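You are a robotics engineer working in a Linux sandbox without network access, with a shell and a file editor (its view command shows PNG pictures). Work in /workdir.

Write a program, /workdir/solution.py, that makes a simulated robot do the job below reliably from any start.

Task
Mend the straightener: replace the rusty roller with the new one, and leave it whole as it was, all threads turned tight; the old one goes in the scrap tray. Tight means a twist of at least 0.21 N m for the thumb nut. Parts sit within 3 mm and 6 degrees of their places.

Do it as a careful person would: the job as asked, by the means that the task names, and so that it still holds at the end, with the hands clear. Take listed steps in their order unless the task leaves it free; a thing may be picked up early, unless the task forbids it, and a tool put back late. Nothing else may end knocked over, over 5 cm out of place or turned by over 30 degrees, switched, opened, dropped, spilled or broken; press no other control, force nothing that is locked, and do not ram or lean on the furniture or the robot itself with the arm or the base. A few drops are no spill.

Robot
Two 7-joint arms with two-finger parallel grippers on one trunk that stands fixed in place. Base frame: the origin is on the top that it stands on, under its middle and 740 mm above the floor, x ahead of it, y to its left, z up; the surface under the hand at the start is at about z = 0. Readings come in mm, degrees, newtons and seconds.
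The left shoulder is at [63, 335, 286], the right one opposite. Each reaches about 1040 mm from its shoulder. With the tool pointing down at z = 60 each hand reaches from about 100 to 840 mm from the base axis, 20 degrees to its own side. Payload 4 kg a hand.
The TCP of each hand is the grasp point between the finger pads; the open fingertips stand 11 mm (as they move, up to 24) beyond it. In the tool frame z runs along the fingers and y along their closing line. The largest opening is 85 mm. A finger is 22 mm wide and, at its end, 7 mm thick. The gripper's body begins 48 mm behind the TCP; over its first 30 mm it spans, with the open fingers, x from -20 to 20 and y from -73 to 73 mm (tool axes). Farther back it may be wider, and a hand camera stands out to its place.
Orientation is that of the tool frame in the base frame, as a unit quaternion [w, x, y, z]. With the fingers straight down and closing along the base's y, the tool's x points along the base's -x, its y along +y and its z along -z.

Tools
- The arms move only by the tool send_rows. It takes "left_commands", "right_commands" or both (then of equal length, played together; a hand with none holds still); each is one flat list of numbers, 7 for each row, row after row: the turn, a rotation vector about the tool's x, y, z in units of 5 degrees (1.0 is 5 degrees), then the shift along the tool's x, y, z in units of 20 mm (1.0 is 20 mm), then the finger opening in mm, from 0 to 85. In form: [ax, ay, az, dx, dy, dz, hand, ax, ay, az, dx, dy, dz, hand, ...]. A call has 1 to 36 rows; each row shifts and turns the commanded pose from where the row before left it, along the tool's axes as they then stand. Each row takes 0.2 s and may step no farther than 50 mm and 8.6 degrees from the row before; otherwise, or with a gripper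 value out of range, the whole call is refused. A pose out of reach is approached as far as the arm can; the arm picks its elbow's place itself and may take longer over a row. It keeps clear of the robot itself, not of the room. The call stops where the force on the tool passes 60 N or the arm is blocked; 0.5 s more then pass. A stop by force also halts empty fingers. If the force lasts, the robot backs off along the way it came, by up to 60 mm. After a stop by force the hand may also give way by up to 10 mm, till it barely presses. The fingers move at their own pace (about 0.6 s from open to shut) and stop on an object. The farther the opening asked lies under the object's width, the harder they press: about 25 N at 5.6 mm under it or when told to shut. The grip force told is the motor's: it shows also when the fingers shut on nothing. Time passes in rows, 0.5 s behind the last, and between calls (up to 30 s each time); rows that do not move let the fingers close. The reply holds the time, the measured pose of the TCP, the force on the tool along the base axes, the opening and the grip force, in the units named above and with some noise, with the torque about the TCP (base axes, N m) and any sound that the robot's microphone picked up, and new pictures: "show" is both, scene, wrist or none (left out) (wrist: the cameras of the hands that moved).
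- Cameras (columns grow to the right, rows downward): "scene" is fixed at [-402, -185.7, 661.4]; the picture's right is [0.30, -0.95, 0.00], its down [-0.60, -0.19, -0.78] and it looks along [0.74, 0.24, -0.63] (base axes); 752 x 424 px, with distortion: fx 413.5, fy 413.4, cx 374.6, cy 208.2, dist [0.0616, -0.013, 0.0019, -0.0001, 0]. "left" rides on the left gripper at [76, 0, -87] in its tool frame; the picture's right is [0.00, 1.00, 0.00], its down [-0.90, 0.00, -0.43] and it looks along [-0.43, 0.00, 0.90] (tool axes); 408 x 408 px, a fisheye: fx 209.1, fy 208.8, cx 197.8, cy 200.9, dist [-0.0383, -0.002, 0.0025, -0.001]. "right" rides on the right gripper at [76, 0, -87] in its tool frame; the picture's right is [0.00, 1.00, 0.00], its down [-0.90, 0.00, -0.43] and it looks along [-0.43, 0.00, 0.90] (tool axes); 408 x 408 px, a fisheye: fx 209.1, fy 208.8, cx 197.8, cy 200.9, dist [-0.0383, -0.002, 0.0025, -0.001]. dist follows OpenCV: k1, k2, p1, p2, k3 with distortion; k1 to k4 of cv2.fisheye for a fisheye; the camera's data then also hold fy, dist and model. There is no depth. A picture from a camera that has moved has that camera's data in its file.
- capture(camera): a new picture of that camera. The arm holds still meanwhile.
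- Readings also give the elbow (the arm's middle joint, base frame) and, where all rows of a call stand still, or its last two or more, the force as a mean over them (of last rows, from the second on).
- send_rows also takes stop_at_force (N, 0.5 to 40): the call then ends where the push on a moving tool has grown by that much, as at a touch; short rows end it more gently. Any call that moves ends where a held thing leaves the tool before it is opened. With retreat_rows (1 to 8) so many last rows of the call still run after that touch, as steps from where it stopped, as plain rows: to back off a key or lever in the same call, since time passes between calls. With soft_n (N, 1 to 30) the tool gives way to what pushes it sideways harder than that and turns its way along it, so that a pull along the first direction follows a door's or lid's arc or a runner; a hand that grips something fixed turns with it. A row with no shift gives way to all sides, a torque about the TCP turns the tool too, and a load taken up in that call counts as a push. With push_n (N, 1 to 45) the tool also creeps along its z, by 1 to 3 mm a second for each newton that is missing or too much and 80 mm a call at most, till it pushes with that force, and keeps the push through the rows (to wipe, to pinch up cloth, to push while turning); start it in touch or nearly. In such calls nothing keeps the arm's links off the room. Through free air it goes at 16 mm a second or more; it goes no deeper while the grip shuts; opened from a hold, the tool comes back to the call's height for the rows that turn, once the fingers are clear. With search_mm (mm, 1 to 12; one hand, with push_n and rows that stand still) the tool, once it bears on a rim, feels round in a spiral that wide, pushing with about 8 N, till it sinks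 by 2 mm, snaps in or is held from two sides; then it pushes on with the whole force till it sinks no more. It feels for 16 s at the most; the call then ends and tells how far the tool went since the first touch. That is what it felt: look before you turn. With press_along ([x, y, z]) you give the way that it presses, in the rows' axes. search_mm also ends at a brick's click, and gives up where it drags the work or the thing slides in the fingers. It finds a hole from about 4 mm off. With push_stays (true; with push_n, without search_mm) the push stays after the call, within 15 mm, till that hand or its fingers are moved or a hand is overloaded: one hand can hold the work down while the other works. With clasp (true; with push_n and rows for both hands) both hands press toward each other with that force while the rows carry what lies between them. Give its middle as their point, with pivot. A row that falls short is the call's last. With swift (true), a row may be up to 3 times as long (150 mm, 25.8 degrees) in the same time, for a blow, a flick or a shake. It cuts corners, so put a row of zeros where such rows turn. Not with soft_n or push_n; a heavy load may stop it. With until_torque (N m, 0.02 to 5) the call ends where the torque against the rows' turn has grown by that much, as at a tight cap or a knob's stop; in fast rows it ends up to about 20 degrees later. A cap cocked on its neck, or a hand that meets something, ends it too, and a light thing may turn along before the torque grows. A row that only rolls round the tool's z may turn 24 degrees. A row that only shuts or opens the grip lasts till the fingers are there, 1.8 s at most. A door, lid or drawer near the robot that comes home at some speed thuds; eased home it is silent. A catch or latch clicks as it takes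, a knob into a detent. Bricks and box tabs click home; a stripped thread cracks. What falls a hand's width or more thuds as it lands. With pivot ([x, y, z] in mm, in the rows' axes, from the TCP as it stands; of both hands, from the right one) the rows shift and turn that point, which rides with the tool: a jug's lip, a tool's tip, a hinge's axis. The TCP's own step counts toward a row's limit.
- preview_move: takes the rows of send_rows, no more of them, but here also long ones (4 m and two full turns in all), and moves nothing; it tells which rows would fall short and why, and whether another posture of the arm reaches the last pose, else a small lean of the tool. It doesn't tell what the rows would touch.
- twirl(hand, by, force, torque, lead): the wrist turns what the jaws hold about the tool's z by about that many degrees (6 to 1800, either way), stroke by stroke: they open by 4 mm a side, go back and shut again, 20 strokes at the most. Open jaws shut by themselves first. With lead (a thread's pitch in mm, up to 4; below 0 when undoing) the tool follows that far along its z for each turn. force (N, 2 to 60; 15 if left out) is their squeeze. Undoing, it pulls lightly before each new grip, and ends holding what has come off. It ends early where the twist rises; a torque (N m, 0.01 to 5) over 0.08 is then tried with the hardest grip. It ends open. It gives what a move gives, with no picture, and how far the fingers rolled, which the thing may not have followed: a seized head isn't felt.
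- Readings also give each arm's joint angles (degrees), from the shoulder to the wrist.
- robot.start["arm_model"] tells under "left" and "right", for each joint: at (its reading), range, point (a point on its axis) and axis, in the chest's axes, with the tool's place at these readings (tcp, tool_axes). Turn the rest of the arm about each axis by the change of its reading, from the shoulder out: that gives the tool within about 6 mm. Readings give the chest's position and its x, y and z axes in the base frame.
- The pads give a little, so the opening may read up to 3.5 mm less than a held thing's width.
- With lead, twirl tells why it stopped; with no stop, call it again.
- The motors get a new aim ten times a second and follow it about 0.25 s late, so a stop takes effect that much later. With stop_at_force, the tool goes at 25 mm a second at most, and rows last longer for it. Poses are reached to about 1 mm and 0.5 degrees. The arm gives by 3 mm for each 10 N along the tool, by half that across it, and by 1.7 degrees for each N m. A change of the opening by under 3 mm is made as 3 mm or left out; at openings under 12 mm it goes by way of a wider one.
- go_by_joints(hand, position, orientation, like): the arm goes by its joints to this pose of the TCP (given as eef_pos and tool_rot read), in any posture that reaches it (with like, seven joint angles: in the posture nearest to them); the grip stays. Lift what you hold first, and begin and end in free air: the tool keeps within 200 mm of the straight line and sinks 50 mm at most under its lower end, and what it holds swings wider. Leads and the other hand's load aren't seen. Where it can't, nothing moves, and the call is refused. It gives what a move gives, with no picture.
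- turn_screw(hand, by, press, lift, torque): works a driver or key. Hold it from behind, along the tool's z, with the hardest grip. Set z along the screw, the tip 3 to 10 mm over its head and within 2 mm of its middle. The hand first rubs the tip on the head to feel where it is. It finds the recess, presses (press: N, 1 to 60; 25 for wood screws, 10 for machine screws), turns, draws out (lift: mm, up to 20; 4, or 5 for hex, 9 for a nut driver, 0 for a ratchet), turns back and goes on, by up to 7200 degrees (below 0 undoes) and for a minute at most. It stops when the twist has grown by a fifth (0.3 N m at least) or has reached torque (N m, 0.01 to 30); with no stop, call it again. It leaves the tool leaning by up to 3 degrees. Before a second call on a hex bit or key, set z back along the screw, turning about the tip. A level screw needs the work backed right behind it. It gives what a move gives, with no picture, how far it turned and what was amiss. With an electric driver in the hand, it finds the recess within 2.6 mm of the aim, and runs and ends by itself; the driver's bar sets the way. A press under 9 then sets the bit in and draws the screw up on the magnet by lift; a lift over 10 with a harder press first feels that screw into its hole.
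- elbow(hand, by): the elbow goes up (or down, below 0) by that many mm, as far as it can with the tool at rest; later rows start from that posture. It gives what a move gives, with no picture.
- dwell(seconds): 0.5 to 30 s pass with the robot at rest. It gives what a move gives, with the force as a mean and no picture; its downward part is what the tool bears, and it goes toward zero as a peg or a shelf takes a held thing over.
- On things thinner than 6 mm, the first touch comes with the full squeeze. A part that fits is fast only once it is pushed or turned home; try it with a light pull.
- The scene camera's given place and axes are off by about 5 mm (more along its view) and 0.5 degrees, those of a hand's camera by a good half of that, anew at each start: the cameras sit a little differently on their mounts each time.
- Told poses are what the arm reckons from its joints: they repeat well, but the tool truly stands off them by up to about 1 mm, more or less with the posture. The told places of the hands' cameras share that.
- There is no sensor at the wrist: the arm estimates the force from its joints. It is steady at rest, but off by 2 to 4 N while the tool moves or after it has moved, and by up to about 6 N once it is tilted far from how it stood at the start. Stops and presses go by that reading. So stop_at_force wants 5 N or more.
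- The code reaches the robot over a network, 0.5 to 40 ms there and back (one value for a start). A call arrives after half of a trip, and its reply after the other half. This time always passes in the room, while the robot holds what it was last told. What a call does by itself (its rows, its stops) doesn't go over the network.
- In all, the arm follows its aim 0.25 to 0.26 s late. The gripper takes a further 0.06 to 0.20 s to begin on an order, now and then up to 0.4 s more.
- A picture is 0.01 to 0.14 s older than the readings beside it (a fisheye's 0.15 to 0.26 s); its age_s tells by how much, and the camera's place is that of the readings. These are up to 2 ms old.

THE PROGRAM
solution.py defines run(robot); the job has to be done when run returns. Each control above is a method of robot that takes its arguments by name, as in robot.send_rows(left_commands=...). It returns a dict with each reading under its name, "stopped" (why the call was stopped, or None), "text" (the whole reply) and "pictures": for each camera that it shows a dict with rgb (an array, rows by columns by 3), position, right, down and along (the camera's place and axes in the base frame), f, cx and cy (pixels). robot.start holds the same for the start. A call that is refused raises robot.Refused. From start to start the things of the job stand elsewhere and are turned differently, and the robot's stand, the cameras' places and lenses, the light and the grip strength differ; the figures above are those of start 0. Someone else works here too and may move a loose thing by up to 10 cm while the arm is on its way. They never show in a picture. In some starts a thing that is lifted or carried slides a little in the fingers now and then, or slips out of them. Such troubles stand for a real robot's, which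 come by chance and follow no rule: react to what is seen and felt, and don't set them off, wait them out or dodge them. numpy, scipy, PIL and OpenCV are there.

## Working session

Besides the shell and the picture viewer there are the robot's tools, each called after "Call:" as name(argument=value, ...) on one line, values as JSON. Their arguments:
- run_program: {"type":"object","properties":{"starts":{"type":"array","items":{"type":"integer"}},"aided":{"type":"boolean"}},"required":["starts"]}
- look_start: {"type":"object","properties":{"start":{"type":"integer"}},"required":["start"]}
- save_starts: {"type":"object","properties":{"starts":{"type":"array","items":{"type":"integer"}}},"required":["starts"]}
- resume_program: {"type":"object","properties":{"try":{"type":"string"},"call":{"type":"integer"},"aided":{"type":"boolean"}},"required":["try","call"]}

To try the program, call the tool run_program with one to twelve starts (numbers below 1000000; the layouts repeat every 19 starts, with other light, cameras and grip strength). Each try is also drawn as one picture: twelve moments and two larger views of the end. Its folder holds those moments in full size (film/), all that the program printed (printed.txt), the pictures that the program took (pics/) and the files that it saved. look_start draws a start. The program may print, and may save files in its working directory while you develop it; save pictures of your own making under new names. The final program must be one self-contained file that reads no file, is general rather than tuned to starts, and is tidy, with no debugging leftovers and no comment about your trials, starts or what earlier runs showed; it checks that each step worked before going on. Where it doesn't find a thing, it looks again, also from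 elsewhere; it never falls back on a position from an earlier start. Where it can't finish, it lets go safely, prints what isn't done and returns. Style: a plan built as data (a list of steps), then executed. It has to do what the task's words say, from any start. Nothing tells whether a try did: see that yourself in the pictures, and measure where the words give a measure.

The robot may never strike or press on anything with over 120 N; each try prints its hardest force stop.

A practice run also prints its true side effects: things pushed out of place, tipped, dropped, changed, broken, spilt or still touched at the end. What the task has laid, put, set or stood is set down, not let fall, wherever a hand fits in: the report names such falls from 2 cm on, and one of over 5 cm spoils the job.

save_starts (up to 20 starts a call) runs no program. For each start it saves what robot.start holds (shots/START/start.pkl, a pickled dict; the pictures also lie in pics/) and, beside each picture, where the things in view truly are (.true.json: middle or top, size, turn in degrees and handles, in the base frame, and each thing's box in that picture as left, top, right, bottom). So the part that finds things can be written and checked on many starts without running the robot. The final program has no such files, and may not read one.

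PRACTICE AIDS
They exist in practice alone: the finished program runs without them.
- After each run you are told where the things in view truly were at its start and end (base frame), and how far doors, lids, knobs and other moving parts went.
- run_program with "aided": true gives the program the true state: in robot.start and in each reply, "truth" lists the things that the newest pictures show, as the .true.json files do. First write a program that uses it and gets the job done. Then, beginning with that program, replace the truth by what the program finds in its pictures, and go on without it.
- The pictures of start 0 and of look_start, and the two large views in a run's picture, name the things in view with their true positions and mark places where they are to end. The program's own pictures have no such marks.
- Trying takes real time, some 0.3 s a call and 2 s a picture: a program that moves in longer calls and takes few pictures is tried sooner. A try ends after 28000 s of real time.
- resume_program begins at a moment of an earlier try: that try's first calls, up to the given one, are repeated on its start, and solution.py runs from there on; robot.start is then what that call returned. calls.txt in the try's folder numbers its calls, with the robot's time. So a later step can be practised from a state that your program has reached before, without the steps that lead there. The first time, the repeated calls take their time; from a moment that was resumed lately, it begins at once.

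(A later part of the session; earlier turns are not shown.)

```bash
cd /workdir/dev && cat src/70_job.py
```

```text
# ---------------------------------------------------------------- looking and moving

SURE, FAIRLY_SURE = 0.5, 0.38
SURVEY_HEIGHT, SEARCH_HEIGHT, CLEAR_HEIGHT = 400.0, 190.0, 135.0
ATTEMPTS = 6
MOST_TURNS = 11
SNUG, TIGHT, AMPLY_TIGHT = 0.35, 0.4, 0.55  # N m as read: 0.21 are asked for, and readings stray by 0.1 or so


class Worker:
    """The robot at the bench: it looks, travels, takes things and sets them down."""

    def __init__(self, robot):
        readings = dict(robot.start)
        self.robot = robot
        self.hands = [Hand(robot, side, readings) for side in ("left", "right")]
        self.bench = Bench(self.hands)
        self.things = self.bench.things
        self.bench_colours, self.corrections = {}, {}   # for each camera

    def picture(self, camera):
        picture = Picture(self.robot.capture(camera=camera)["pictures"][camera], self.bench_colours.get(camera),
                          self.corrections.get(camera, np.eye(4)), self.hands[0].body + self.hands[1].body + MAST)
        self.bench_colours[camera] = picture.bench
        return picture

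    def look(self, hand):
        hand.rest()
        return self.picture(hand.side)

    def park(self, hand, *targets):
        """Take the hand out of the other one's way to the straightener and to the targets."""
        if self.bench.frame is not None:
            targets += tuple(apply(self.bench.frame, [(-130, 0, 0), (130, 0, 0)]))
        for tool in self.bench.parking(hand, targets):
            if self.go(hand, tool):
                hand.parked = True
                return
        raise Trouble(f"the {hand.side} arm finds no place to wait")

    def go(self, hand, target):
        """Take a clear way to a pose in free air; return whether there was one."""
        route = self.bench.route(hand, target)
        if route:
            start, end = route
            hand.move(start)
            hand.swing(end, hand.arm.solve(end))
            hand.move(target)
        return bool(route)

    def travel(self, hand, target):
        """Go to a pose in free air, once the other arm is out of the way."""
        if target is None:
            raise Trouble(f"the {hand.side} arm can't get there")
        other, hand.parked = self.bench.other(hand), False
        if not (other.parked and self.go(hand, target)):
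            self.park(other, target[:3, 3], hand.aim[:3, 3])
            if not self.go(hand, target):
                raise Trouble(f"the {hand.side} arm finds no clear way")

    def viewpoints(self, point, height):
        """Hands and poses from which to search: over the point first, then farther and farther from it."""
        cells = grid(np.arange(-150, 900, 280), np.arange(-700, 701, 280), [0])
        cells = cells[depth_inside(self.bench.outline, cells) > 0]
        for over in [point, *sorted(cells, key=lambda cell: norm(cell - point))]:
            hand = min(self.hands, key=lambda each: abs(norm(over - each.arm.foot) - 480) + 200 * each.parked)
            tool = self.bench.viewpoint(hand, over, height)
            if tool is not None:
                yield hand, tool

    def sight(self, thing, picture):
        """Note just where the picture shows the thing; return whether it is about where it should be."""
        reach, least = (2.0, FAIRLY_SURE) if thing.seated else (12.0, SURE)
        place, sure = find_near(thing.kind, picture, thing.place, self.bench.solids(thing), reach)
        thing.lost = sure < least
        if thing.lost:
            thing.seated = False
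        elif thing.kind is PLATE or not thing.seated:
            thing.place = place
        return not thing.lost

    def search(self, thing, pictures):
        """The place on the bench at which the pictures most likely show the thing, and how sure that is."""
        bench, blockers = self.bench, self.bench.solids(thing)
        if thing.kind in PATTERNS:
            return find_large(thing.kind, pictures, bench.level, blockers)
        cells = grid(*(axis[::5] for axis in MAP_AXES), [bench.level])
        places = [pose(cell) for cell in cells[depth_inside(bench.outline, cells) > -20]]
        return find_small(thing.kind, pictures, places, blockers)

    def find(self, thing, pictures=()):
        """Search for a thing in the pictures at hand, then from one viewpoint after another."""
        last = self.bench.frame if thing.place is None else thing.place
        viewpoints = self.viewpoints(last[:3, 3], SURVEY_HEIGHT if thing.kind in PATTERNS else SEARCH_HEIGHT)
        place, sure = self.search(thing, pictures) if pictures else (None, 0.0)
        while sure < SURE:
            hand, tool = next(viewpoints, (None, None))
            if hand is None:
                raise Trouble(f"the {thing.name} is nowhere to be seen")
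            self.travel(hand, tool)
            place, sure = self.search(thing, [self.look(hand), self.picture("scene")])
        thing.place, thing.lost = place, False

    def notice_moves(self, picture):
        """Find anew the loose things that the picture should show and doesn't; return whether there were any."""
        held, gone = [hand.held for hand in self.hands], []
        for thing in self.things.values():
            if thing.lost or thing.seated or thing in held or thing.kind is LEAFLET:
                continue
            blockers = sum((each.kind.body.at(each.place) for each in gone), self.bench.solids(thing))
            if (picture.scale(thing.place[:3, 3]) > 0.55
                    and Outline(picture, thing.kind, thing.place, blockers).share > 0.7
                    and find_near(thing.kind, picture, thing.place, blockers, 8.0)[1] < 0.3):
                thing.lost = True
                gone.append(thing)
        for thing in gone:
            self.find(thing, [picture])
        return bool(gone)

    def approach(self, hand, thing, grip):
        """Come over the thing with open fingers and see where it is; return the pose to grasp it at."""
        for number in range(4):
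            believed = thing.place
            tool = self.bench.stance(hand, thing, believed, grip)
            if tool is None:
                raise Trouble(f"the {thing.name} is out of the hand's reach")
            self.travel(hand, backed_off(tool, thing.kind.lift))
            picture = self.look(hand)
            if not self.sight(thing, picture):
                self.find(thing, [picture])
            elif apart(believed, thing.place) < 6 and (number or not self.notice_moves(picture)):
                if thing.kind is PLATE:
                    return thing.place @ inverse(grip)
                return pose(thing.place[:3, 3] - believed[:3, 3]) @ tool
        raise Trouble(f"the {thing.name} does not keep still")

    def grasp(self, hand, thing, tool):
        """Go down round the thing and shut the fingers on it."""
        kind = thing.kind
        short = hand.feel(tool, force=8)
        if short is not None:
            if short > 3:
                thing.lost = not thing.seated
                raise Trouble(f"the fingers met something on their way round the {thing.name}")
            hand.move(backed_off(tool, short + 1.5))
        hand.set_opening(kind.width - kind.squeeze)
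        if abs(hand.gap - kind.width + 0.5) > 3.2:
            thing.lost = not thing.seated
            raise Trouble(f"the fingers missed the {thing.name}")
        hand.held, hand.grip = thing, inverse(hand.tool) @ thing.place
        hand.grip[1, 3] = 0

    def measure_grip(self, hand):
        """See just where between the fingers the thing is."""
        thing = hand.held
        picture = self.look(hand)
        place, sure = find_near(thing.kind, picture, thing.place, self.bench.solids(thing), 3.0)
        if sure > FAIRLY_SURE:
            hand.grip = inverse(hand.tool) @ place
        return picture

    def take(self, hand, thing, grip):
        """Pick the thing up and lift it clear."""
        hand.set_opening(thing.kind.opening)
        self.grasp(hand, thing, self.approach(hand, thing, grip))
        self.measure_grip(hand)
        self.lift(hand)

    def lift(self, hand):
        thing = hand.held
        if hand.follow(straight_line(hand.aim, backed_off(hand.aim, thing.kind.lift), 5, 2), stop_at_force=25):
            raise Trouble(f"the {thing.name} sticks")
        thing.seated = False

    def hover(self, hand, place):
        """Carry the held thing over a place; return the pose to put it there, and a picture."""
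        thing = hand.held
        tool = self.bench.stance(hand, thing, place, hand.grip)
        if tool is None:
            raise Trouble(f"the hand can't bring the {thing.name} there")
        self.travel(hand, backed_off(tool, thing.kind.lift))
        picture = self.measure_grip(hand)
        if thing.kind is PLATE:
            return place @ inverse(hand.grip), picture
        return pose((place - tool @ hand.grip)[:3, 3]) @ tool, picture

    def release(self, hand, place):
        """Let go, back off and see that the thing has stayed at about this place."""
        thing, hand.held = hand.held, None
        thing.place = place
        hand.let_go(thing.kind)
        if not self.sight(thing, self.look(hand)):
            raise Trouble(f"the {thing.name} did not stay where it was put")

    def set_down(self, hand, holds=()):
        """Stand the held thing on a free part of the bench, from where these holds can take it again."""
        thing, heights = hand.held, [0.0]
        for number in range(5):
            place = self.bench.free_spot(thing, [(hand, hand.grip), *holds])
            tool, picture = self.hover(hand, place)
            if not number and self.notice_moves(picture):
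                continue
            short = hand.feel(tool, force=7, beyond=12)
            if short is not None:
                # The same height at two places is the bench's, wherever the thing sits in the fingers.
                if np.abs(short - np.array(heights)).min() < 3.5:
                    return self.release(hand, place)
                heights.append(short)
            self.bench.shunned += thing.kind.body.at(place)
            hand.move(backed_off(tool, thing.kind.lift))
        raise Trouble(f"the {thing.name} finds no footing")

    def fetch(self, thing, there):
        """Get the thing into a hand with one of these holds, by way of the bench if need be."""
        if thing.lost:
            self.find(thing)
        here = self.bench.holds(thing, thing.place, UPRIGHT if thing.seated else ANY_TILT)
        if not here or not there:
            raise Trouble(f"no hand can move the {thing.name}")
        both = here.keys() & there.keys()
        hand, grip = there[min(both or there)]
        if not both:
            helper, first_grip = here[min(here)]
            self.take(helper, thing, first_grip)
            self.set_down(helper, [(hand, grip)])
        self.take(hand, thing, grip)
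        return hand

    def free_hands(self):
        """Set down or let go of whatever is held, and draw the fingers back from the work."""
        for hand in self.hands:
            if hand.held and hand.held.seated:
                hand.held = None
            if not hand.held and hand.opening < hand.gap - 2:
                hand.set_opening(min(round(hand.gap) + 12, 85))
            low = self.bench.level + CLEAR_HEIGHT - hand.aim[2, 3]
            hand.move(backed_off(hand.aim, np.clip(low, 0, 60)))
            if hand.held:
                self.set_down(hand)

    def recover(self):
        """After a trouble: free the hands, look at the place from above, and find whatever is missing."""
        self.free_hands()
        if self.things["leaflet"].lost:
            return
        pictures = []
        for hand in self.hands:
            tool = None if hand.parked else self.bench.viewpoint(hand, hand.aim[:3, 3], SEARCH_HEIGHT)
            if tool is not None:
                self.travel(hand, tool)
                pictures.append(self.look(hand))
                self.notice_moves(pictures[-1])
        for thing in self.things.values():
            if thing.lost and thing.place is not None:
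                self.find(thing, pictures)


# ---------------------------------------------------------------- the steps of the job

class Mechanic(Worker):
    """The steps of the job. Each may be begun anew after a Trouble."""

    def overview(self):
        """Raise both hands, and find the straightener and the extent of the bench."""
        bench, plate = self.bench, self.things["plate"]
        for hand in self.hands:
            hand.move(shift(z=max(SURVEY_HEIGHT - hand.aim[2, 3], 0)) @ hand.aim)
        pictures = [*map(self.look, self.hands), self.picture("scene")]
        bench.outline = bench_outline(pictures, bench.level)
        viewpoints = self.viewpoints(350 * X, SURVEY_HEIGHT)
        place, sure = find_large(PLATE, pictures, bench.level + PLATE_SEAT)
        while sure < 0.4:
            hand, tool = next(viewpoints, (None, None))
            if hand is None:
                raise Trouble("the straightener is nowhere to be seen")
            self.travel(hand, tool)
            pictures.append(self.look(hand))
            place, sure = find_large(PLATE, pictures, bench.level + PLATE_SEAT)
        plate.place, plate.lost = place, False
        bench.frame = place @ shift(z=-PLATE_SEAT)
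        self.pictures = pictures

    def survey(self):
        """From high over the straightener, see which way round it is and where the leaflet stands."""
        bench, plate = self.bench, self.things["plate"]
        middle = plate.place[:3, 3]
        hand = min(self.hands, key=lambda each: abs(norm(middle - each.arm.foot) - 470))
        outward = bearing(middle - hand.arm.foot)
        side = np.sign(wrap(bearing(hand.aim[:3, 0]) - bearing(hand.aim[:3, 3] - hand.arm.foot)))
        overhead = []
        for twist in (135, 45):
            self.travel(hand, bench.viewpoint(hand, middle, SURVEY_HEIGHT, [outward + side * twist]))
            overhead.append(self.look(hand))
        self.pictures = [*overhead, self.picture("scene"), *self.pictures]
        bench.outline = bench_outline(self.pictures, bench.level)

        place, _ = find_large(PLATE, overhead, bench.level + PLATE_SEAT)
        studs = np.column_stack([STUDS, [12, 12]])
        place = min((place, place @ turn(Z, 180)), key=lambda each: sum(
            picture.at(picture.likeness("yellow"), apply(each, studs)).sum() for picture in overhead))
        self.place_straightener(place @ shift(z=-PLATE_SEAT))
        self.find(self.things["leaflet"], self.pictures)
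        nuts = self.things["first nut"], self.things["second nut"]
        ease = {each: min(bench.best_turner(each, nut)[1] - abs(norm(nut.seat[:3, 3] - each.arm.foot) - 450) / 10
                          for nut in nuts) + 10 * (each is hand) for each in self.hands}
        self.hands.sort(key=ease.get, reverse=True)

    def place_straightener(self, frame):
        self.bench.frame, self.bench.level = frame, frame[2, 3]
        seats = {"plate": (0, 0, PLATE_SEAT)}
        for which, stud in zip(("first", "second"), STUDS):
            seats[f"{which} washer"], seats[f"{which} nut"] = (*stud, PLATE_TOP), (*stud, WASHER_TOP)
        for name, thing in self.things.items():
            if name in seats:
                thing.place = thing.seat = frame @ shift(*seats[name])
                thing.seated, thing.lost = True, False
            elif not thing.lost:
                thing.place = shift(z=frame[2, 3] - thing.place[2, 3]) @ thing.place

    def measure(self):
        """Feel the straightener's height, then learn its place and the hand camera's error from all sides."""
        bench, hand, plate = self.bench, self.hands[0], self.things["plate"]
        top = apply(plate.place, PLATE.height * Z)
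        outward = bearing(top - hand.arm.foot)
        side = np.sign(wrap(bearing(hand.aim[:3, 0]) - outward))
        pictures = []
        for twist, along in ((130, 60), (50, -60), (-50, 60), (-130, -60)):
            azimuths = outward + side * twist + np.array([-15, 0, 15])
            tool = bench.viewpoint(hand, apply(plate.place, along * X), 150, azimuths)
            if tool is not None:
                self.travel(hand, tool)
                pictures.append(self.look(hand))
        hand.set_opening(0)
        self.travel(hand, bench.viewpoint(hand, top, 150, bearing(hand.aim[:3, 0]) + np.arange(-30, 31, 15)))
        touch = pose(top + finger_reach(0) * Z, hand.aim[:3, :3])
        higher = hand.feel(touch, force=7, beyond=18, slow=15)
        hand.move(backed_off(hand.aim, 30))
        if higher is None or higher > 20:
            raise Trouble("the plate's handle is not where it was seen")
        place = shift(z=higher) @ plate.place

        def places_for(values):
            return [picture.camera @ inverse(picture.told @ motion(values[:6])) @ nudged(place, values[6:])
                    for picture in pictures]

        values = fit_outlines(PLATE, pictures, places_for, (3, 3, 3, 0.4, 0.4, 0.4, 5, 5, 0, 0, 0, 3),
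                              bench.solids(plate), (7, 5, 3, 2, 2))
        qualities = [Outline(picture, PLATE, seen, bench.solids(plate)).quality()
                     for picture, seen in zip(pictures, places_for(values))]
        if len(qualities) < 2 or min(qualities) < SURE:
            raise Trouble("the views of the plate do not agree")
        self.corrections[hand.side] = motion(values[:6])
        self.place_straightener(nudged(place, values[6:]) @ shift(z=-PLATE_SEAT))
        self.pictures = pictures + self.pictures

    def take_stock(self):
        """Find the tray and the new roller, and keep room free for the plate."""
        for name in ("tray", "new roller"):
            self.find(self.things[name], self.pictures)
        plate = self.things["plate"]
        spot = self.bench.free_spot(plate, [self.easiest_hold(plate)])
        self.bench.reserved = box((-153, 153), (-63, 63), (0, 30)).at(spot)

    def easiest_hold(self, thing):
        holds = self.bench.holds(thing, thing.place, UPRIGHT if thing.seated else ANY_TILT)
        if not holds:
            raise Trouble(f"no hand can take the {thing.name}")
        return holds[min(holds)]

    def sight_nut(self, nut, pictures, freedom):
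        """Where on its stud the pictures show the nut."""
        guesses = [nut.seat @ shift(z=rise) @ turn(Z, spin) for rise in (0, 3, 6, 9) for spin in (0, 15, 30)]
        place, sure = max((refine(NUT, pictures, guess, self.bench.solids(nut), freedom) for guess in guesses),
                          key=lambda result: result[1])
        if sure < SURE:
            raise Trouble(f"the {nut.name} is not seen on its stud")
        return place

    def grasp_nut(self, hand, nut, grip, first, sweep):
        """See a nut on its stud from both ends of the stroke, and grasp it; return the tool's pose."""
        hand.set_opening(NUT.opening)
        self.travel(hand, backed_off(holding(nut.seat, grip, first + sweep / 2), NUT.lift))
        pictures = []
        for degrees in (sweep / 2, -sweep):
            hand.follow(turning(hand.aim, nut.seat, degrees))
            pictures.append(self.look(hand))
        nut.place = self.sight_nut(nut, pictures, (2, 2, 3, 0, 0, 20))
        washer = self.things[nut.name.replace("nut", "washer")]
        nut.seat = shift(*nut.place[:2, 3], nut.seat[2, 3])
        washer.place = washer.seat = nut.seat @ shift(z=-WASHER.height)
        start = holding(nut.place, grip, first)
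        self.grasp(hand, nut, start)
        hand.held = None
        return start

    def unscrew(self, name):
        """Turn a nut off its stud, stroke by stroke under a light pull, and stand it on the bench."""
        nut, hand = self.things[name], self.hands[0]
        if not nut.seated:
            return
        grip = NUT.grip(self.bench.best_turner(hand, nut)[0])
        first, last = self.bench.stroke(hand, nut, grip)
        sweep = last - first
        start = self.grasp_nut(hand, nut, grip, first, sweep)
        for _ in range(int(MOST_TURNS * 360 / sweep)):
            height, pulled = hand.tool[2, 3], backed_off(start, 4.5)
            hand.follow([pulled, *turning(pulled, nut.seat, sweep)])
            if hand.tool[2, 3] - height > 3:
                hand.held = nut
                self.lift(hand)
                self.set_down(hand)
                return
            start = backed_off(start, THREAD_PITCH * sweep / 360)
            self.grip_anew(hand, nut, start, sweep)
        raise Trouble(f"the {name} does not come off")

    def grip_anew(self, hand, nut, start, degrees):
        """Let go of a nut that has been turned so far from the start, roll back and take it again."""
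        end = turned(start, nut.seat, degrees)
        hand.follow([end, NUT.opening, *turning(end, nut.seat, -degrees), NUT.width - NUT.squeeze])
        if abs(hand.gap - NUT.width) > 4:
            nut.seated, nut.lost = False, True
            raise Trouble(f"the {nut.name} is gone from its stud")

    def take_off(self, name):
        thing = self.things[name]
        if thing.seated:
            hand, grip = self.easiest_hold(thing)
            self.take(hand, thing, grip)
            self.set_down(hand)

    def find_rust(self):
        """See which of the rollers is the rusty one."""
        bench, hand = self.bench, self.hands[0]
        self.travel(hand, bench.viewpoint(hand, bench.frame[:3, 3], 150))
        picture = self.look(hand)

        def rustiness(pin):
            tops = apply(bench.frame @ shift(*pin), rim(circle(17), ROLLER_TOP, 1)[:, 0])
            tops = tops[picture.shows(tops, bench.solids())]
            return np.median(picture.at(picture.chroma, tops) @ (1, -1)) if len(tops) else -1.0

        *sound, rusty = sorted(PINS, key=rustiness)
        if rustiness(rusty) < rustiness(sound[-1]) + 0.15:
            raise Trouble("no roller looks rusty")
        bench.stacks = sound
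        for name, height in (("rusty roller", BASE_TOP), ("collar", ROLLER_TOP)):
            thing = self.things[name]
            thing.place = thing.seat = bench.frame @ shift(*rusty, height)
            thing.seated, thing.lost = True, False
        self.things["new roller"].seat = self.things["rusty roller"].seat

    def scrap(self):
        """Stand the rusty roller in the tray."""
        bench, roller, tray = self.bench, self.things["rusty roller"], self.things["tray"]
        spots = [pose(offset + TRAY_FLOOR * Z) for offset in rosette((22, 8))]
        holds = (bench.holds(roller, tray.place @ spot, ANY_TILT) for spot in spots)
        hand = self.fetch(roller, next(filter(None, holds), {}))
        for _ in range(3):
            believed = tray.place
            reached = (spot for spot in spots if bench.stance(hand, roller, believed @ spot, hand.grip) is not None)
            place = believed @ next(reached, spots[0])
            tool, picture = self.hover(hand, place)
            if not self.sight(tray, picture):
                self.find(tray, [picture])
            elif apart(tray.place, believed) < 6:
                short = hand.feel(tool, force=7, beyond=12)
                if short is None or short > 15:
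                    raise Trouble("the rusty roller does not reach the tray's floor")
                return self.release(hand, place)
        raise Trouble("the tray does not keep still")

    def lower_onto_seat(self, hand, tool, depth, slack):
        """Lower the held part over its pin or stud, trying round about if it lands on top."""
        short = depth
        for offset in rosette((1.6, 6), (3.2, 10)):
            trial = pose(offset) @ tool
            hand.move(backed_off(trial, short + 5))
            short = hand.feel(trial, force=9, beyond=6, slow=short + 5)
            if short is None:
                break
            if short < slack:
                return backed_off(trial, short)
            hand.move(backed_off(hand.aim, 5))
        raise Trouble(f"the {hand.held.name} does not go onto its seat")

    def fit(self, name):
        """Put a part on its seat."""
        thing = self.things[name]
        hand = self.fetch(thing, self.bench.holds(thing, thing.seat, UPRIGHT))
        tool, _ = self.hover(hand, thing.seat)
        top = self.bench.level + (STUD_TOP if thing.kind in (PLATE, WASHER) else PIN_TOP)
        self.lower_onto_seat(hand, tool, top - thing.seat[2, 3], slack=3)
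        thing.seated = True
        self.release(hand, thing.seat)

    def screw_on(self, name):
        """Start a nut on its stud, run it down and tighten it."""
        nut, hand = self.things[name], self.hands[0]
        tilt, _ = self.bench.best_turner(hand, nut)
        grip = NUT.grip(tilt)
        last, first = self.bench.stroke(hand, nut, grip)
        sweep = last - first
        if nut.seated:
            start = self.grasp_nut(hand, nut, grip, first, sweep)
        else:
            entry = nut.seat @ shift(z=THREAD_LENGTH)
            self.fetch(nut, {(abs(tilt), tilt, 0): (hand, grip)})
            start = holding(entry, grip, first)
            self.catch_thread(hand, entry, first, sweep)
        snug, unloaded = False, [hand.twist]
        for _ in range(int(MOST_TURNS * 360 / -sweep) + 4):
            done = sweep / 2 + wrap(bearing(hand.aim[:3, 0]) - first - sweep / 2)
            start = backed_off(start, THREAD_PITCH * done / 360)
            self.grip_anew(hand, nut, start, done)
            unloaded.append(hand.twist)
            if snug and self.tighten(hand, nut, np.median(unloaded), sweep):
                break
            pressed = backed_off(start, THREAD_PITCH * sweep / 720)
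            snug = not snug and hand.follow([pressed, *turning(pressed, nut.seat, sweep)], until_torque=SNUG)
        else:
            raise Trouble(f"the {name} does not get tight")
        hand.let_go(NUT)
        nut.place = self.sight_nut(nut, [self.look(hand)], (0, 0, 5, 0, 0, 20))
        if nut.place[2, 3] - nut.seat[2, 3] > 2.5:
            self.unscrew(name)
            raise Trouble(f"the {name} jammed before it was home")

    def catch_thread(self, hand, entry, first, sweep):
        """Set the held nut on its stud, turn it one stroke under a light push, and try it with a light pull."""
        nut = hand.held
        self.travel(hand, backed_off(holding(entry, hand.grip, first + sweep / 2), 20))
        hand.follow(turning(hand.aim, entry, -sweep / 2))
        self.measure_grip(hand)
        start = self.lower_onto_seat(hand, holding(entry, hand.grip, first), 3, slack=4)
        height, pressed = hand.tool[2, 3], backed_off(start, -2.5)
        hand.follow([pressed, *turning(pressed, entry, sweep)], until_torque=2 * SNUG)
        hand.move(shift(z=height + 3.5 - hand.aim[2, 3]) @ hand.aim)
        if hand.tool[2, 3] - height > 2:
            raise Trouble(f"the {nut.name} has not caught the thread")
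        hand.held, nut.seated = None, True

    def tighten(self, hand, nut, unloaded, sweep):
        """Turn on by small steps, reading the twist at rest; return whether the nut is tight."""
        twists = [0.0, 0.0]
        for _ in range(min(int(-sweep / 3), 16)):
            hand.move(turned(hand.aim, nut.seat, -3))
            twists = sorted([*twists, hand.twist - unloaded])[-3:]
            if np.mean(twists) > AMPLY_TIGHT:
                break
        return np.mean(twists) > TIGHT

    def clear_hands(self):
        for hand in self.hands:
            if not hand.parked:
                self.park(hand)


# ---------------------------------------------------------------- the plan

PLAN = [
    ("find the straightener", Mechanic.overview),
    ("survey the bench", Mechanic.survey),
    ("measure the straightener", Mechanic.measure),
    ("find the tray and the new roller", Mechanic.take_stock),
    ("unscrew the first nut", Mechanic.unscrew, "first nut"),
    ("take off the first washer", Mechanic.take_off, "first washer"),
    ("unscrew the second nut", Mechanic.unscrew, "second nut"),
    ("take off the second washer", Mechanic.take_off, "second washer"),
    ("take off the plate", Mechanic.take_off, "plate"),
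    ("find the rusty roller", Mechanic.find_rust),
    ("take off its collar", Mechanic.take_off, "collar"),
    ("put the rusty roller in the scrap tray", Mechanic.scrap),
    ("fit the new roller", Mechanic.fit, "new roller"),
    ("put the collar back", Mechanic.fit, "collar"),
    ("put the plate back", Mechanic.fit, "plate"),
    ("put the first washer back", Mechanic.fit, "first washer"),
    ("put the second washer back", Mechanic.fit, "second washer"),
    ("screw the first nut tight", Mechanic.screw_on, "first nut"),
    ("screw the second nut tight", Mechanic.screw_on, "second nut"),
    ("take the hands clear", Mechanic.clear_hands),
]


def attempt(mechanic, title, action, *arguments):
    """Do one step, beginning anew after each trouble; return whether it got done."""
    for number in range(ATTEMPTS):
        try:
            if number:
                mechanic.recover()
            action(mechanic, *arguments)
            return True
        except (Trouble, mechanic.robot.Refused) as trouble:
            print(f"While trying to {title}: {trouble}")
    return False


def run(robot):
    mechanic = Mechanic(robot)
    for number, step in enumerate(PLAN):
        if not attempt(mechanic, *step):
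            attempt(mechanic, "let go", Mechanic.free_hands)
            print("Not done:", "; ".join(title for title, *_ in PLAN[number:]))
            return
    print("The straightener is mended.")
```

```bash
cd /workdir/dev && cat src/50_hand.py src/60_bench.py
```

```text
# ---------------------------------------------------------------- the hands

class Hand:
    """One arm with its gripper: what it was last told, what it reads and what it holds."""

    def __init__(self, robot, side, readings):
        self.robot, self.side, self.readings = robot, side, readings
        self.arm = Arm(robot.start, side)
        self.aim = self.commanded = self.tool
        self.opening = 85.0
        self.held, self.grip = None, None   # a thing, and its pose in the tool frame
        self.parked = False

    def read(self, name):
        return np.array(self.readings[f"{self.side}_{name}"], float)

    @property
    def tool(self):
        return pose(self.read("eef_pos"), Rotation.from_quat(np.roll(self.read("tool_rot"), -1)).as_matrix())

    @property
    def gap(self):
        return float(self.read("finger_gap"))

    @property
    def twist(self):
        """The clockwise twist, seen from above, that the tool exerts (N m, with an unknown offset)."""
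        return self.read("ft_torque")[2]

    @property
    def joints(self):
        return self.read("joint angles")

    @property
    def body(self):
        return self.arm.body(self.joints, self.gap)

    def note(self, reply, aim):
        """Take in the reply to a move towards this aim; return why it stopped, if it did."""
        self.readings.update(reply)
        short = any("out of reach" in key for key in reply)
        self.aim = aim
        if reply["stopped"] or short:
            self.aim = self.commanded = self.tool
        if self.held:
            self.held.place = self.tool @ self.grip
            if self.gap < self.held.kind.width - 5.5:
                thing, self.held = self.held, None
                thing.lost = True
                raise Trouble(f"the {thing.name} slipped out of the fingers")
        if short and norm(self.tool[:3, 3] - aim[:3, 3]) > 5:
            raise Trouble(f"the {self.side} arm fell short of its aim")
        return reply["stopped"]

    def row_to(self, target):
        """The next row. The robot takes whole tenths of a mm, so each row makes up for the last one's rounding."""
        six = np.round([*(inverse(self.commanded) @ target)[:3, 3], *rotation_between(self.commanded, target)], 1)
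        self.commanded = self.commanded @ motion(six)
        return [*six[3:] / 5, *six[:3] / 20, self.opening]

    def follow(self, steps, **limits):
        """Play steps, each a tool pose or an opening; return whether one of the limits ended them."""
        for first in range(0, len(steps), 36):
            rows, aim = [], self.aim
            for step in steps[first:first + 36]:
                if np.ndim(step) == 0:
                    self.opening, step = float(step), aim
                rows += self.row_to(step)
                aim = step
            commands = {f"{self.side}_commands": np.round(rows, 5).tolist()}
            stopped = self.note(self.robot.send_rows(**commands, **limits), aim)
            if stopped and not limits:
                raise Trouble(f"the {self.side} arm was {stopped}")
            if stopped:
                return True
        return False

    def move(self, target):
        if not np.allclose(target, self.aim, atol=0.002):
            self.follow(straight_line(self.aim, target, 30, 8))

    def set_opening(self, opening):
        if opening != self.opening:
            self.follow([opening])

    def let_go(self, kind):
        self.follow([kind.opening, *straight_line(self.aim, backed_off(self.aim, kind.lift), 15, 2)])

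    def feel(self, target, force, beyond=0.0, slow=4.0):
        """Go down to the target and so far beyond it, or till something pushes back.

        The last stretch is slow. Returns how far short of the target the touch came, or None.
        """
        above = (self.aim - target)[:3, 3] @ way_out(target)
        self.move(backed_off(target, above))
        near = backed_off(target, min(slow, above))
        steps = straight_line(self.aim, near, 5, 2) + straight_line(near, backed_off(target, -beyond), 1.8, 2)
        if not self.follow(steps, stop_at_force=force):
            return None
        short = (self.tool - target)[:3, 3] @ way_out(target)
        self.aim = self.commanded = backed_off(target, short)
        return short

    def swing(self, target, joints, splits=3):
        """Go to the target by the joints and end in this posture, in shorter legs if the robot refuses."""
        orientation = np.roll(Rotation.from_matrix(target[:3, :3]).as_quat(), 1)
        try:
            reply = self.robot.go_by_joints(hand=self.side, position=target[:3, 3].tolist(),
                                            orientation=orientation.tolist(), like=joints.tolist())
        except self.robot.Refused:
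            if splits:
                halfway = (self.joints + joints) / 2
                self.swing(self.arm.posture(halfway)[2], halfway, splits - 1)
                self.swing(target, joints, splits - 1)
            else:
                self.move(target)
        else:
            self.commanded = target
            if self.note(reply, target):
                raise Trouble(f"the {self.side} arm was {reply['stopped']}")

    def rest(self, seconds=0.5):
        self.note(self.robot.dwell(seconds=seconds), self.aim)
# ---------------------------------------------------------------- planning

ANY_SPIN = range(0, 360, 15)
UPRIGHT = (0, -8, 8)
ANY_TILT = (*UPRIGHT, 15, -15, 30, -30, 45, -45)


def holding(place, grip, azimuth):
    """The tool pose at this azimuth that has an upright round part at this place."""
    tool = pose(place[:3, 3]) @ inverse(grip)
    return turned(tool, place, azimuth - bearing(tool[:3, 0]))


class Bench:
    """What is known of the bench and the things on it, and the planning of moves among them."""

    def __init__(self, hands):
        self.hands = hands      # the one that works on the straightener comes first
        self.level = -4.0
        self.outline = None
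        self.frame = None       # the pose of the straightener
        self.stacks = PINS      # the pins whose rollers and collars stay on
        self.reserved = Body()  # room that is kept free for the plate
        self.shunned = Body()   # places that turned out not to be free
        kinds = {"first nut": NUT, "second nut": NUT, "first washer": WASHER, "second washer": WASHER,
                 "plate": PLATE, "collar": COLLAR, "rusty roller": RUSTY_ROLLER, "new roller": NEW_ROLLER,
                 "tray": TRAY, "leaflet": LEAFLET}
        self.things = {name: Thing(name, kind) for name, kind in kinds.items()}

    def other(self, hand):
        return self.hands[hand is self.hands[0]]

    def solids(self, *but):
        """Everything known but the arms and the things named."""
        body = MAST
        if self.frame is not None:
            stacks = [post(20, BASE_TOP, ROLLER_TOP, *pin) + post(13, ROLLER_TOP, PLATE_SEAT - 0.5, *pin)
                      for pin in self.stacks]
            body += sum(stacks, FRAME).at(self.frame)
        return sum((thing.kind.body.at(thing.place) for thing in self.things.values()
                    if not thing.lost and thing not in but), body)

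    def obstacles(self, *but):
        """The solids, with a margin round the leaflet, and the columns that the arms stand on."""
        body = sum((hand.arm.column for hand in self.hands), self.solids(*but))
        leaflet = self.things["leaflet"]
        if not leaflet.lost:
            body += Body(LEAFLET.body.poses, LEAFLET.body.sizes + (12, 12, 12, 0)).at(leaflet.place)
        return body

    def room(self, tool, opening, obstacles):
        """How many mm the gripper has to spare at this pose."""
        _, fingers, rest = gripper(round(opening))
        fingers, rest = apply(tool, fingers), apply(tool, rest)
        if fingers[:, 2].min() < self.level - 1:
            return -1.0
        wrist = apply(tool, np.outer([-70, -125, -215, -309], Z))[:, :2]
        guard = min((norm(wrist - hand.arm.foot[:2], axis=1) - (108, 115, 115, 115)).min() for hand in self.hands)
        return min(obstacles.distance(fingers).min() + 0.5, obstacles.distance(rest).min() - 4, guard,
                   rest[:, 2].min() - self.level - 4, depth_inside(self.outline, rest).min() + 10)

    def arm_fits(self, hand, tool, obstacles):
        joints = hand.arm.solve(tool)
        return joints is not None and obstacles.distance(hand.arm.links(joints)).min() > 55

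    def best_pose(self, hand, tools, opening, obstacles, lift=0.0, spare=0.0):
        """Of these tool poses the one with room round it and an easy wrist, or None."""
        options = []
        for tool in tools:
            room = min(self.room(backed_off(tool, back), opening, obstacles) for back in {lift / 6, lift / 2, lift})
            twist = abs(wrap(bearing(tool[:3, 0]) - bearing(tool[:3, 3] - hand.arm.foot)))
            if room > spare and self.room(tool, opening, obstacles) > 0:
                far_room = obstacles.distance(apply(tool, gripper(round(opening))[2])).min()
                options.append((min(room, 6) + 0.3 * min(far_room, 25) - 0.02 * twist, tool))
        for _, tool in sorted(options, key=lambda option: -option[0]):
            if all(self.arm_fits(hand, backed_off(tool, back), obstacles) for back in {0, lift}):
                return tool
        return None

    def stance(self, hand, thing, place, grip, spare=0.0):
        """The best tool pose at which the hand, with this grip, has the thing at this place, or None."""
        spins = (0,) if thing.kind is PLATE else ANY_SPIN
        tools = [place @ turn(Z, spin) @ inverse(grip) for spin in spins]
        return self.best_pose(hand, tools, thing.kind.opening, self.obstacles(thing), thing.kind.lift, spare)

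    def holds(self, thing, place, tilts):
        """The hands and grips that can have the thing at this place, under their (cost, tilt, spin)."""
        found = {}
        for (rank, hand), tilt in itertools.product(enumerate(self.hands), tilts):
            for spin in (0, 180) if thing.kind is PLATE else (0,):
                grip = thing.kind.grip(tilt) @ turn(Z, spin)
                if abs(tilt) <= thing.kind.lean and self.stance(hand, thing, place, grip, spare=1) is not None:
                    found[abs(tilt) + 35 * rank, tilt, spin] = hand, grip
        return found

    def free_spot(self, thing, holds):
        """A free place near the thing and ahead of the mast, at which each of the hands and grips works."""
        spots = MAP[(depth_inside(self.outline, MAP) > 90) & (MAP[:, 0] > 140)][::3] + self.level * Z
        cost = norm(spots - thing.place[:3, 3], axis=1)
        for hand, _ in holds:
            cost += 3 * np.maximum(np.abs(norm(spots - hand.arm.foot, axis=1) - 490) - 150, 0)
        crowd = self.obstacles(thing) + self.shunned + (Body() if thing.kind is PLATE else self.reserved)
        crowd += box((-230, 230), (0, 500), (0, 100)).at(self.things["leaflet"].place)
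        for each in self.things.values():
            if each.kind.width and not (each is thing or each.lost or each.seated):
                crowd += post(36, self.level, self.level + 30, *each.place[:2, 3])
        order = np.argsort(cost)[:2500]
        spots = spots[order][crowd.distance(spots[order] + 10 * Z) > 45]
        for spot in spots:
            for yaw in (0, 20, -20, 45, -45, 90, -90) if thing.kind is PLATE else (0,):
                place = pose(spot) @ turn(Z, bearing(thing.place[:3, 0]) + yaw)
                points = apply(place, thing.kind.skin[::3])
                if crowd.distance(points).min() < 30 or depth_inside(self.outline, points).min() < 70:
                    continue
                if crowd.distance(points + 90 * Z).min() > 20 and all(
                        self.stance(hand, thing, place, grip, spare=5) is not None for hand, grip in holds):
                    return place
        raise Trouble(f"there is no free place for the {thing.name}")

    def stroke(self, hand, nut, grip):
        """The azimuths of the tool between which the hand, with this grip, can turn the nut on its stud."""
        obstacles = self.obstacles(nut)
        outward = bearing(nut.seat[:3, 3] - hand.arm.foot)
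        twists = np.arange(-160, 161, 5)
        tools = [holding(nut.seat, grip, outward + twist) for twist in twists]
        free = [self.room(tool, NUT.opening, obstacles) > 1 for tool in tools]
        spans = [(low, high) for low in range(len(twists)) for high in range(low, min(low + 41, len(twists)))
                 if all(free[low:high + 1])]
        low, high = max(spans, key=lambda span: np.ptp(span) - 0.001 * abs(twists[list(span)].sum()), default=(0, 0))
        if not self.arm_fits(hand, tools[(low + high) // 2], obstacles):
            high = low
        return outward + twists[low], outward + twists[high]

    def best_turner(self, hand, nut):
        """The tilt at which the hand turns the nut best, and the length of its strokes then."""
        sweeps = {tilt: np.ptp(self.stroke(hand, nut, NUT.grip(tilt))) for tilt in UPRIGHT}
        return max(sweeps.items(), key=lambda option: option[1] * (0.6 if option[0] else 1.0))

    def viewpoint(self, hand, point, height, azimuths=ANY_SPIN):
        """A pose from which the hand's camera sees the point, as nearly from above as may be, or None."""
        obstacles = self.obstacles(hand.held)
        distance = norm((point - hand.arm.foot)[:2])
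        outward = unit((point - hand.arm.foot) * (1, 1, 0))
        over = hand.arm.foot + outward * np.clip(distance, 300, 700 - 0.3 * height)
        for rise in (0, 80, 160):
            tools = [pointing_down(over + (self.level + height + rise) * Z, azimuth) for azimuth in azimuths]
            tool = self.best_pose(hand, tools, hand.opening, obstacles, spare=10)
            if tool is not None:
                return tool
        return None

    def parking(self, hand, targets):
        """High poses over the bench, first those farthest from the other arm's way to the targets."""
        lanes = np.vstack([np.linspace(self.other(hand).arm.foot, target, 12)[:, :2] for target in targets])
        options = []
        for azimuth in range(-150, 151, 10):
            tool = pointing_down(apply(turn(Z, azimuth), (400, 0, 500)) + hand.arm.foot, azimuth, 10)
            away = min(norm(lanes - tool[:2, 3], axis=1).min(), 450)
            swing = abs(azimuth - bearing(hand.aim[:3, 3] - hand.arm.foot))
            if depth_inside(self.outline, tool[None, :3, 3])[0] > 90:
                options.append((away - 0.7 * swing, tool))
        return [tool for _, tool in sorted(options, key=lambda option: -option[0])]

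    def route(self, hand, target):
        """A clear way to the target, or None: straight out to one pose, by the joints to another, and straight in."""
        obstacles = self.obstacles(hand.held) + self.other(hand).body

        def room_at(tool):
            lowest = gripper(round(hand.gap))[1]
            room = self.room(tool, hand.gap, obstacles)
            if hand.held:
                lowest = apply(hand.grip, hand.held.kind.skin)
                room = min(room, obstacles.distance(apply(tool, lowest)).min())
            return min(room, apply(tool, lowest)[:, 2].min() - self.level - 22)

        def line_is_clear(start, end):
            least = min(room_at(start) - 1, 3)
            return all(room_at(tool) > least for tool in straight_line(start, end, 12, 5))

        def swing_is_clear(start, end):
            first = hand.joints if np.allclose(start, hand.aim) else hand.arm.solve(start)
            last = hand.arm.solve(end)
            ends = [(each[:3, 3], room_at(each) - 2) for each in (start, end)]
            for joints in np.linspace(first, last, int(np.abs(last - first).max() / 1.5) + 3)[1:-1]:
                tool = hand.arm.posture(joints)[2]
                least = min(15, *(room + 0.15 * norm(tool[:3, 3] - position) for position, room in ends))
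                if room_at(tool) < least or obstacles.distance(hand.arm.links(joints)).min() < 52:
                    return False
            return True

        def gate(tool, height):
            rise = max(height - tool[2, 3], 0) * Z
            options = [pose(rise + aside) @ tool for aside in rosette((45, 8), (90, 12))]
            for option in sorted(options, key=lambda each: 0.03 * apart(each, tool) - min(room_at(each), 18)):
                here = tool is hand.aim and np.allclose(option, tool)
                if here or self.arm_fits(hand, option, obstacles) and line_is_clear(tool, option):
                    return option
            return None

        for height in self.level + np.array([0, 100, 130, 160, 200, 260, 340, 420]):
            start, end = gate(hand.aim, height), gate(target, height)
            if start is not None and end is not None and swing_is_clear(start, end):
                return start, end
        return None
```

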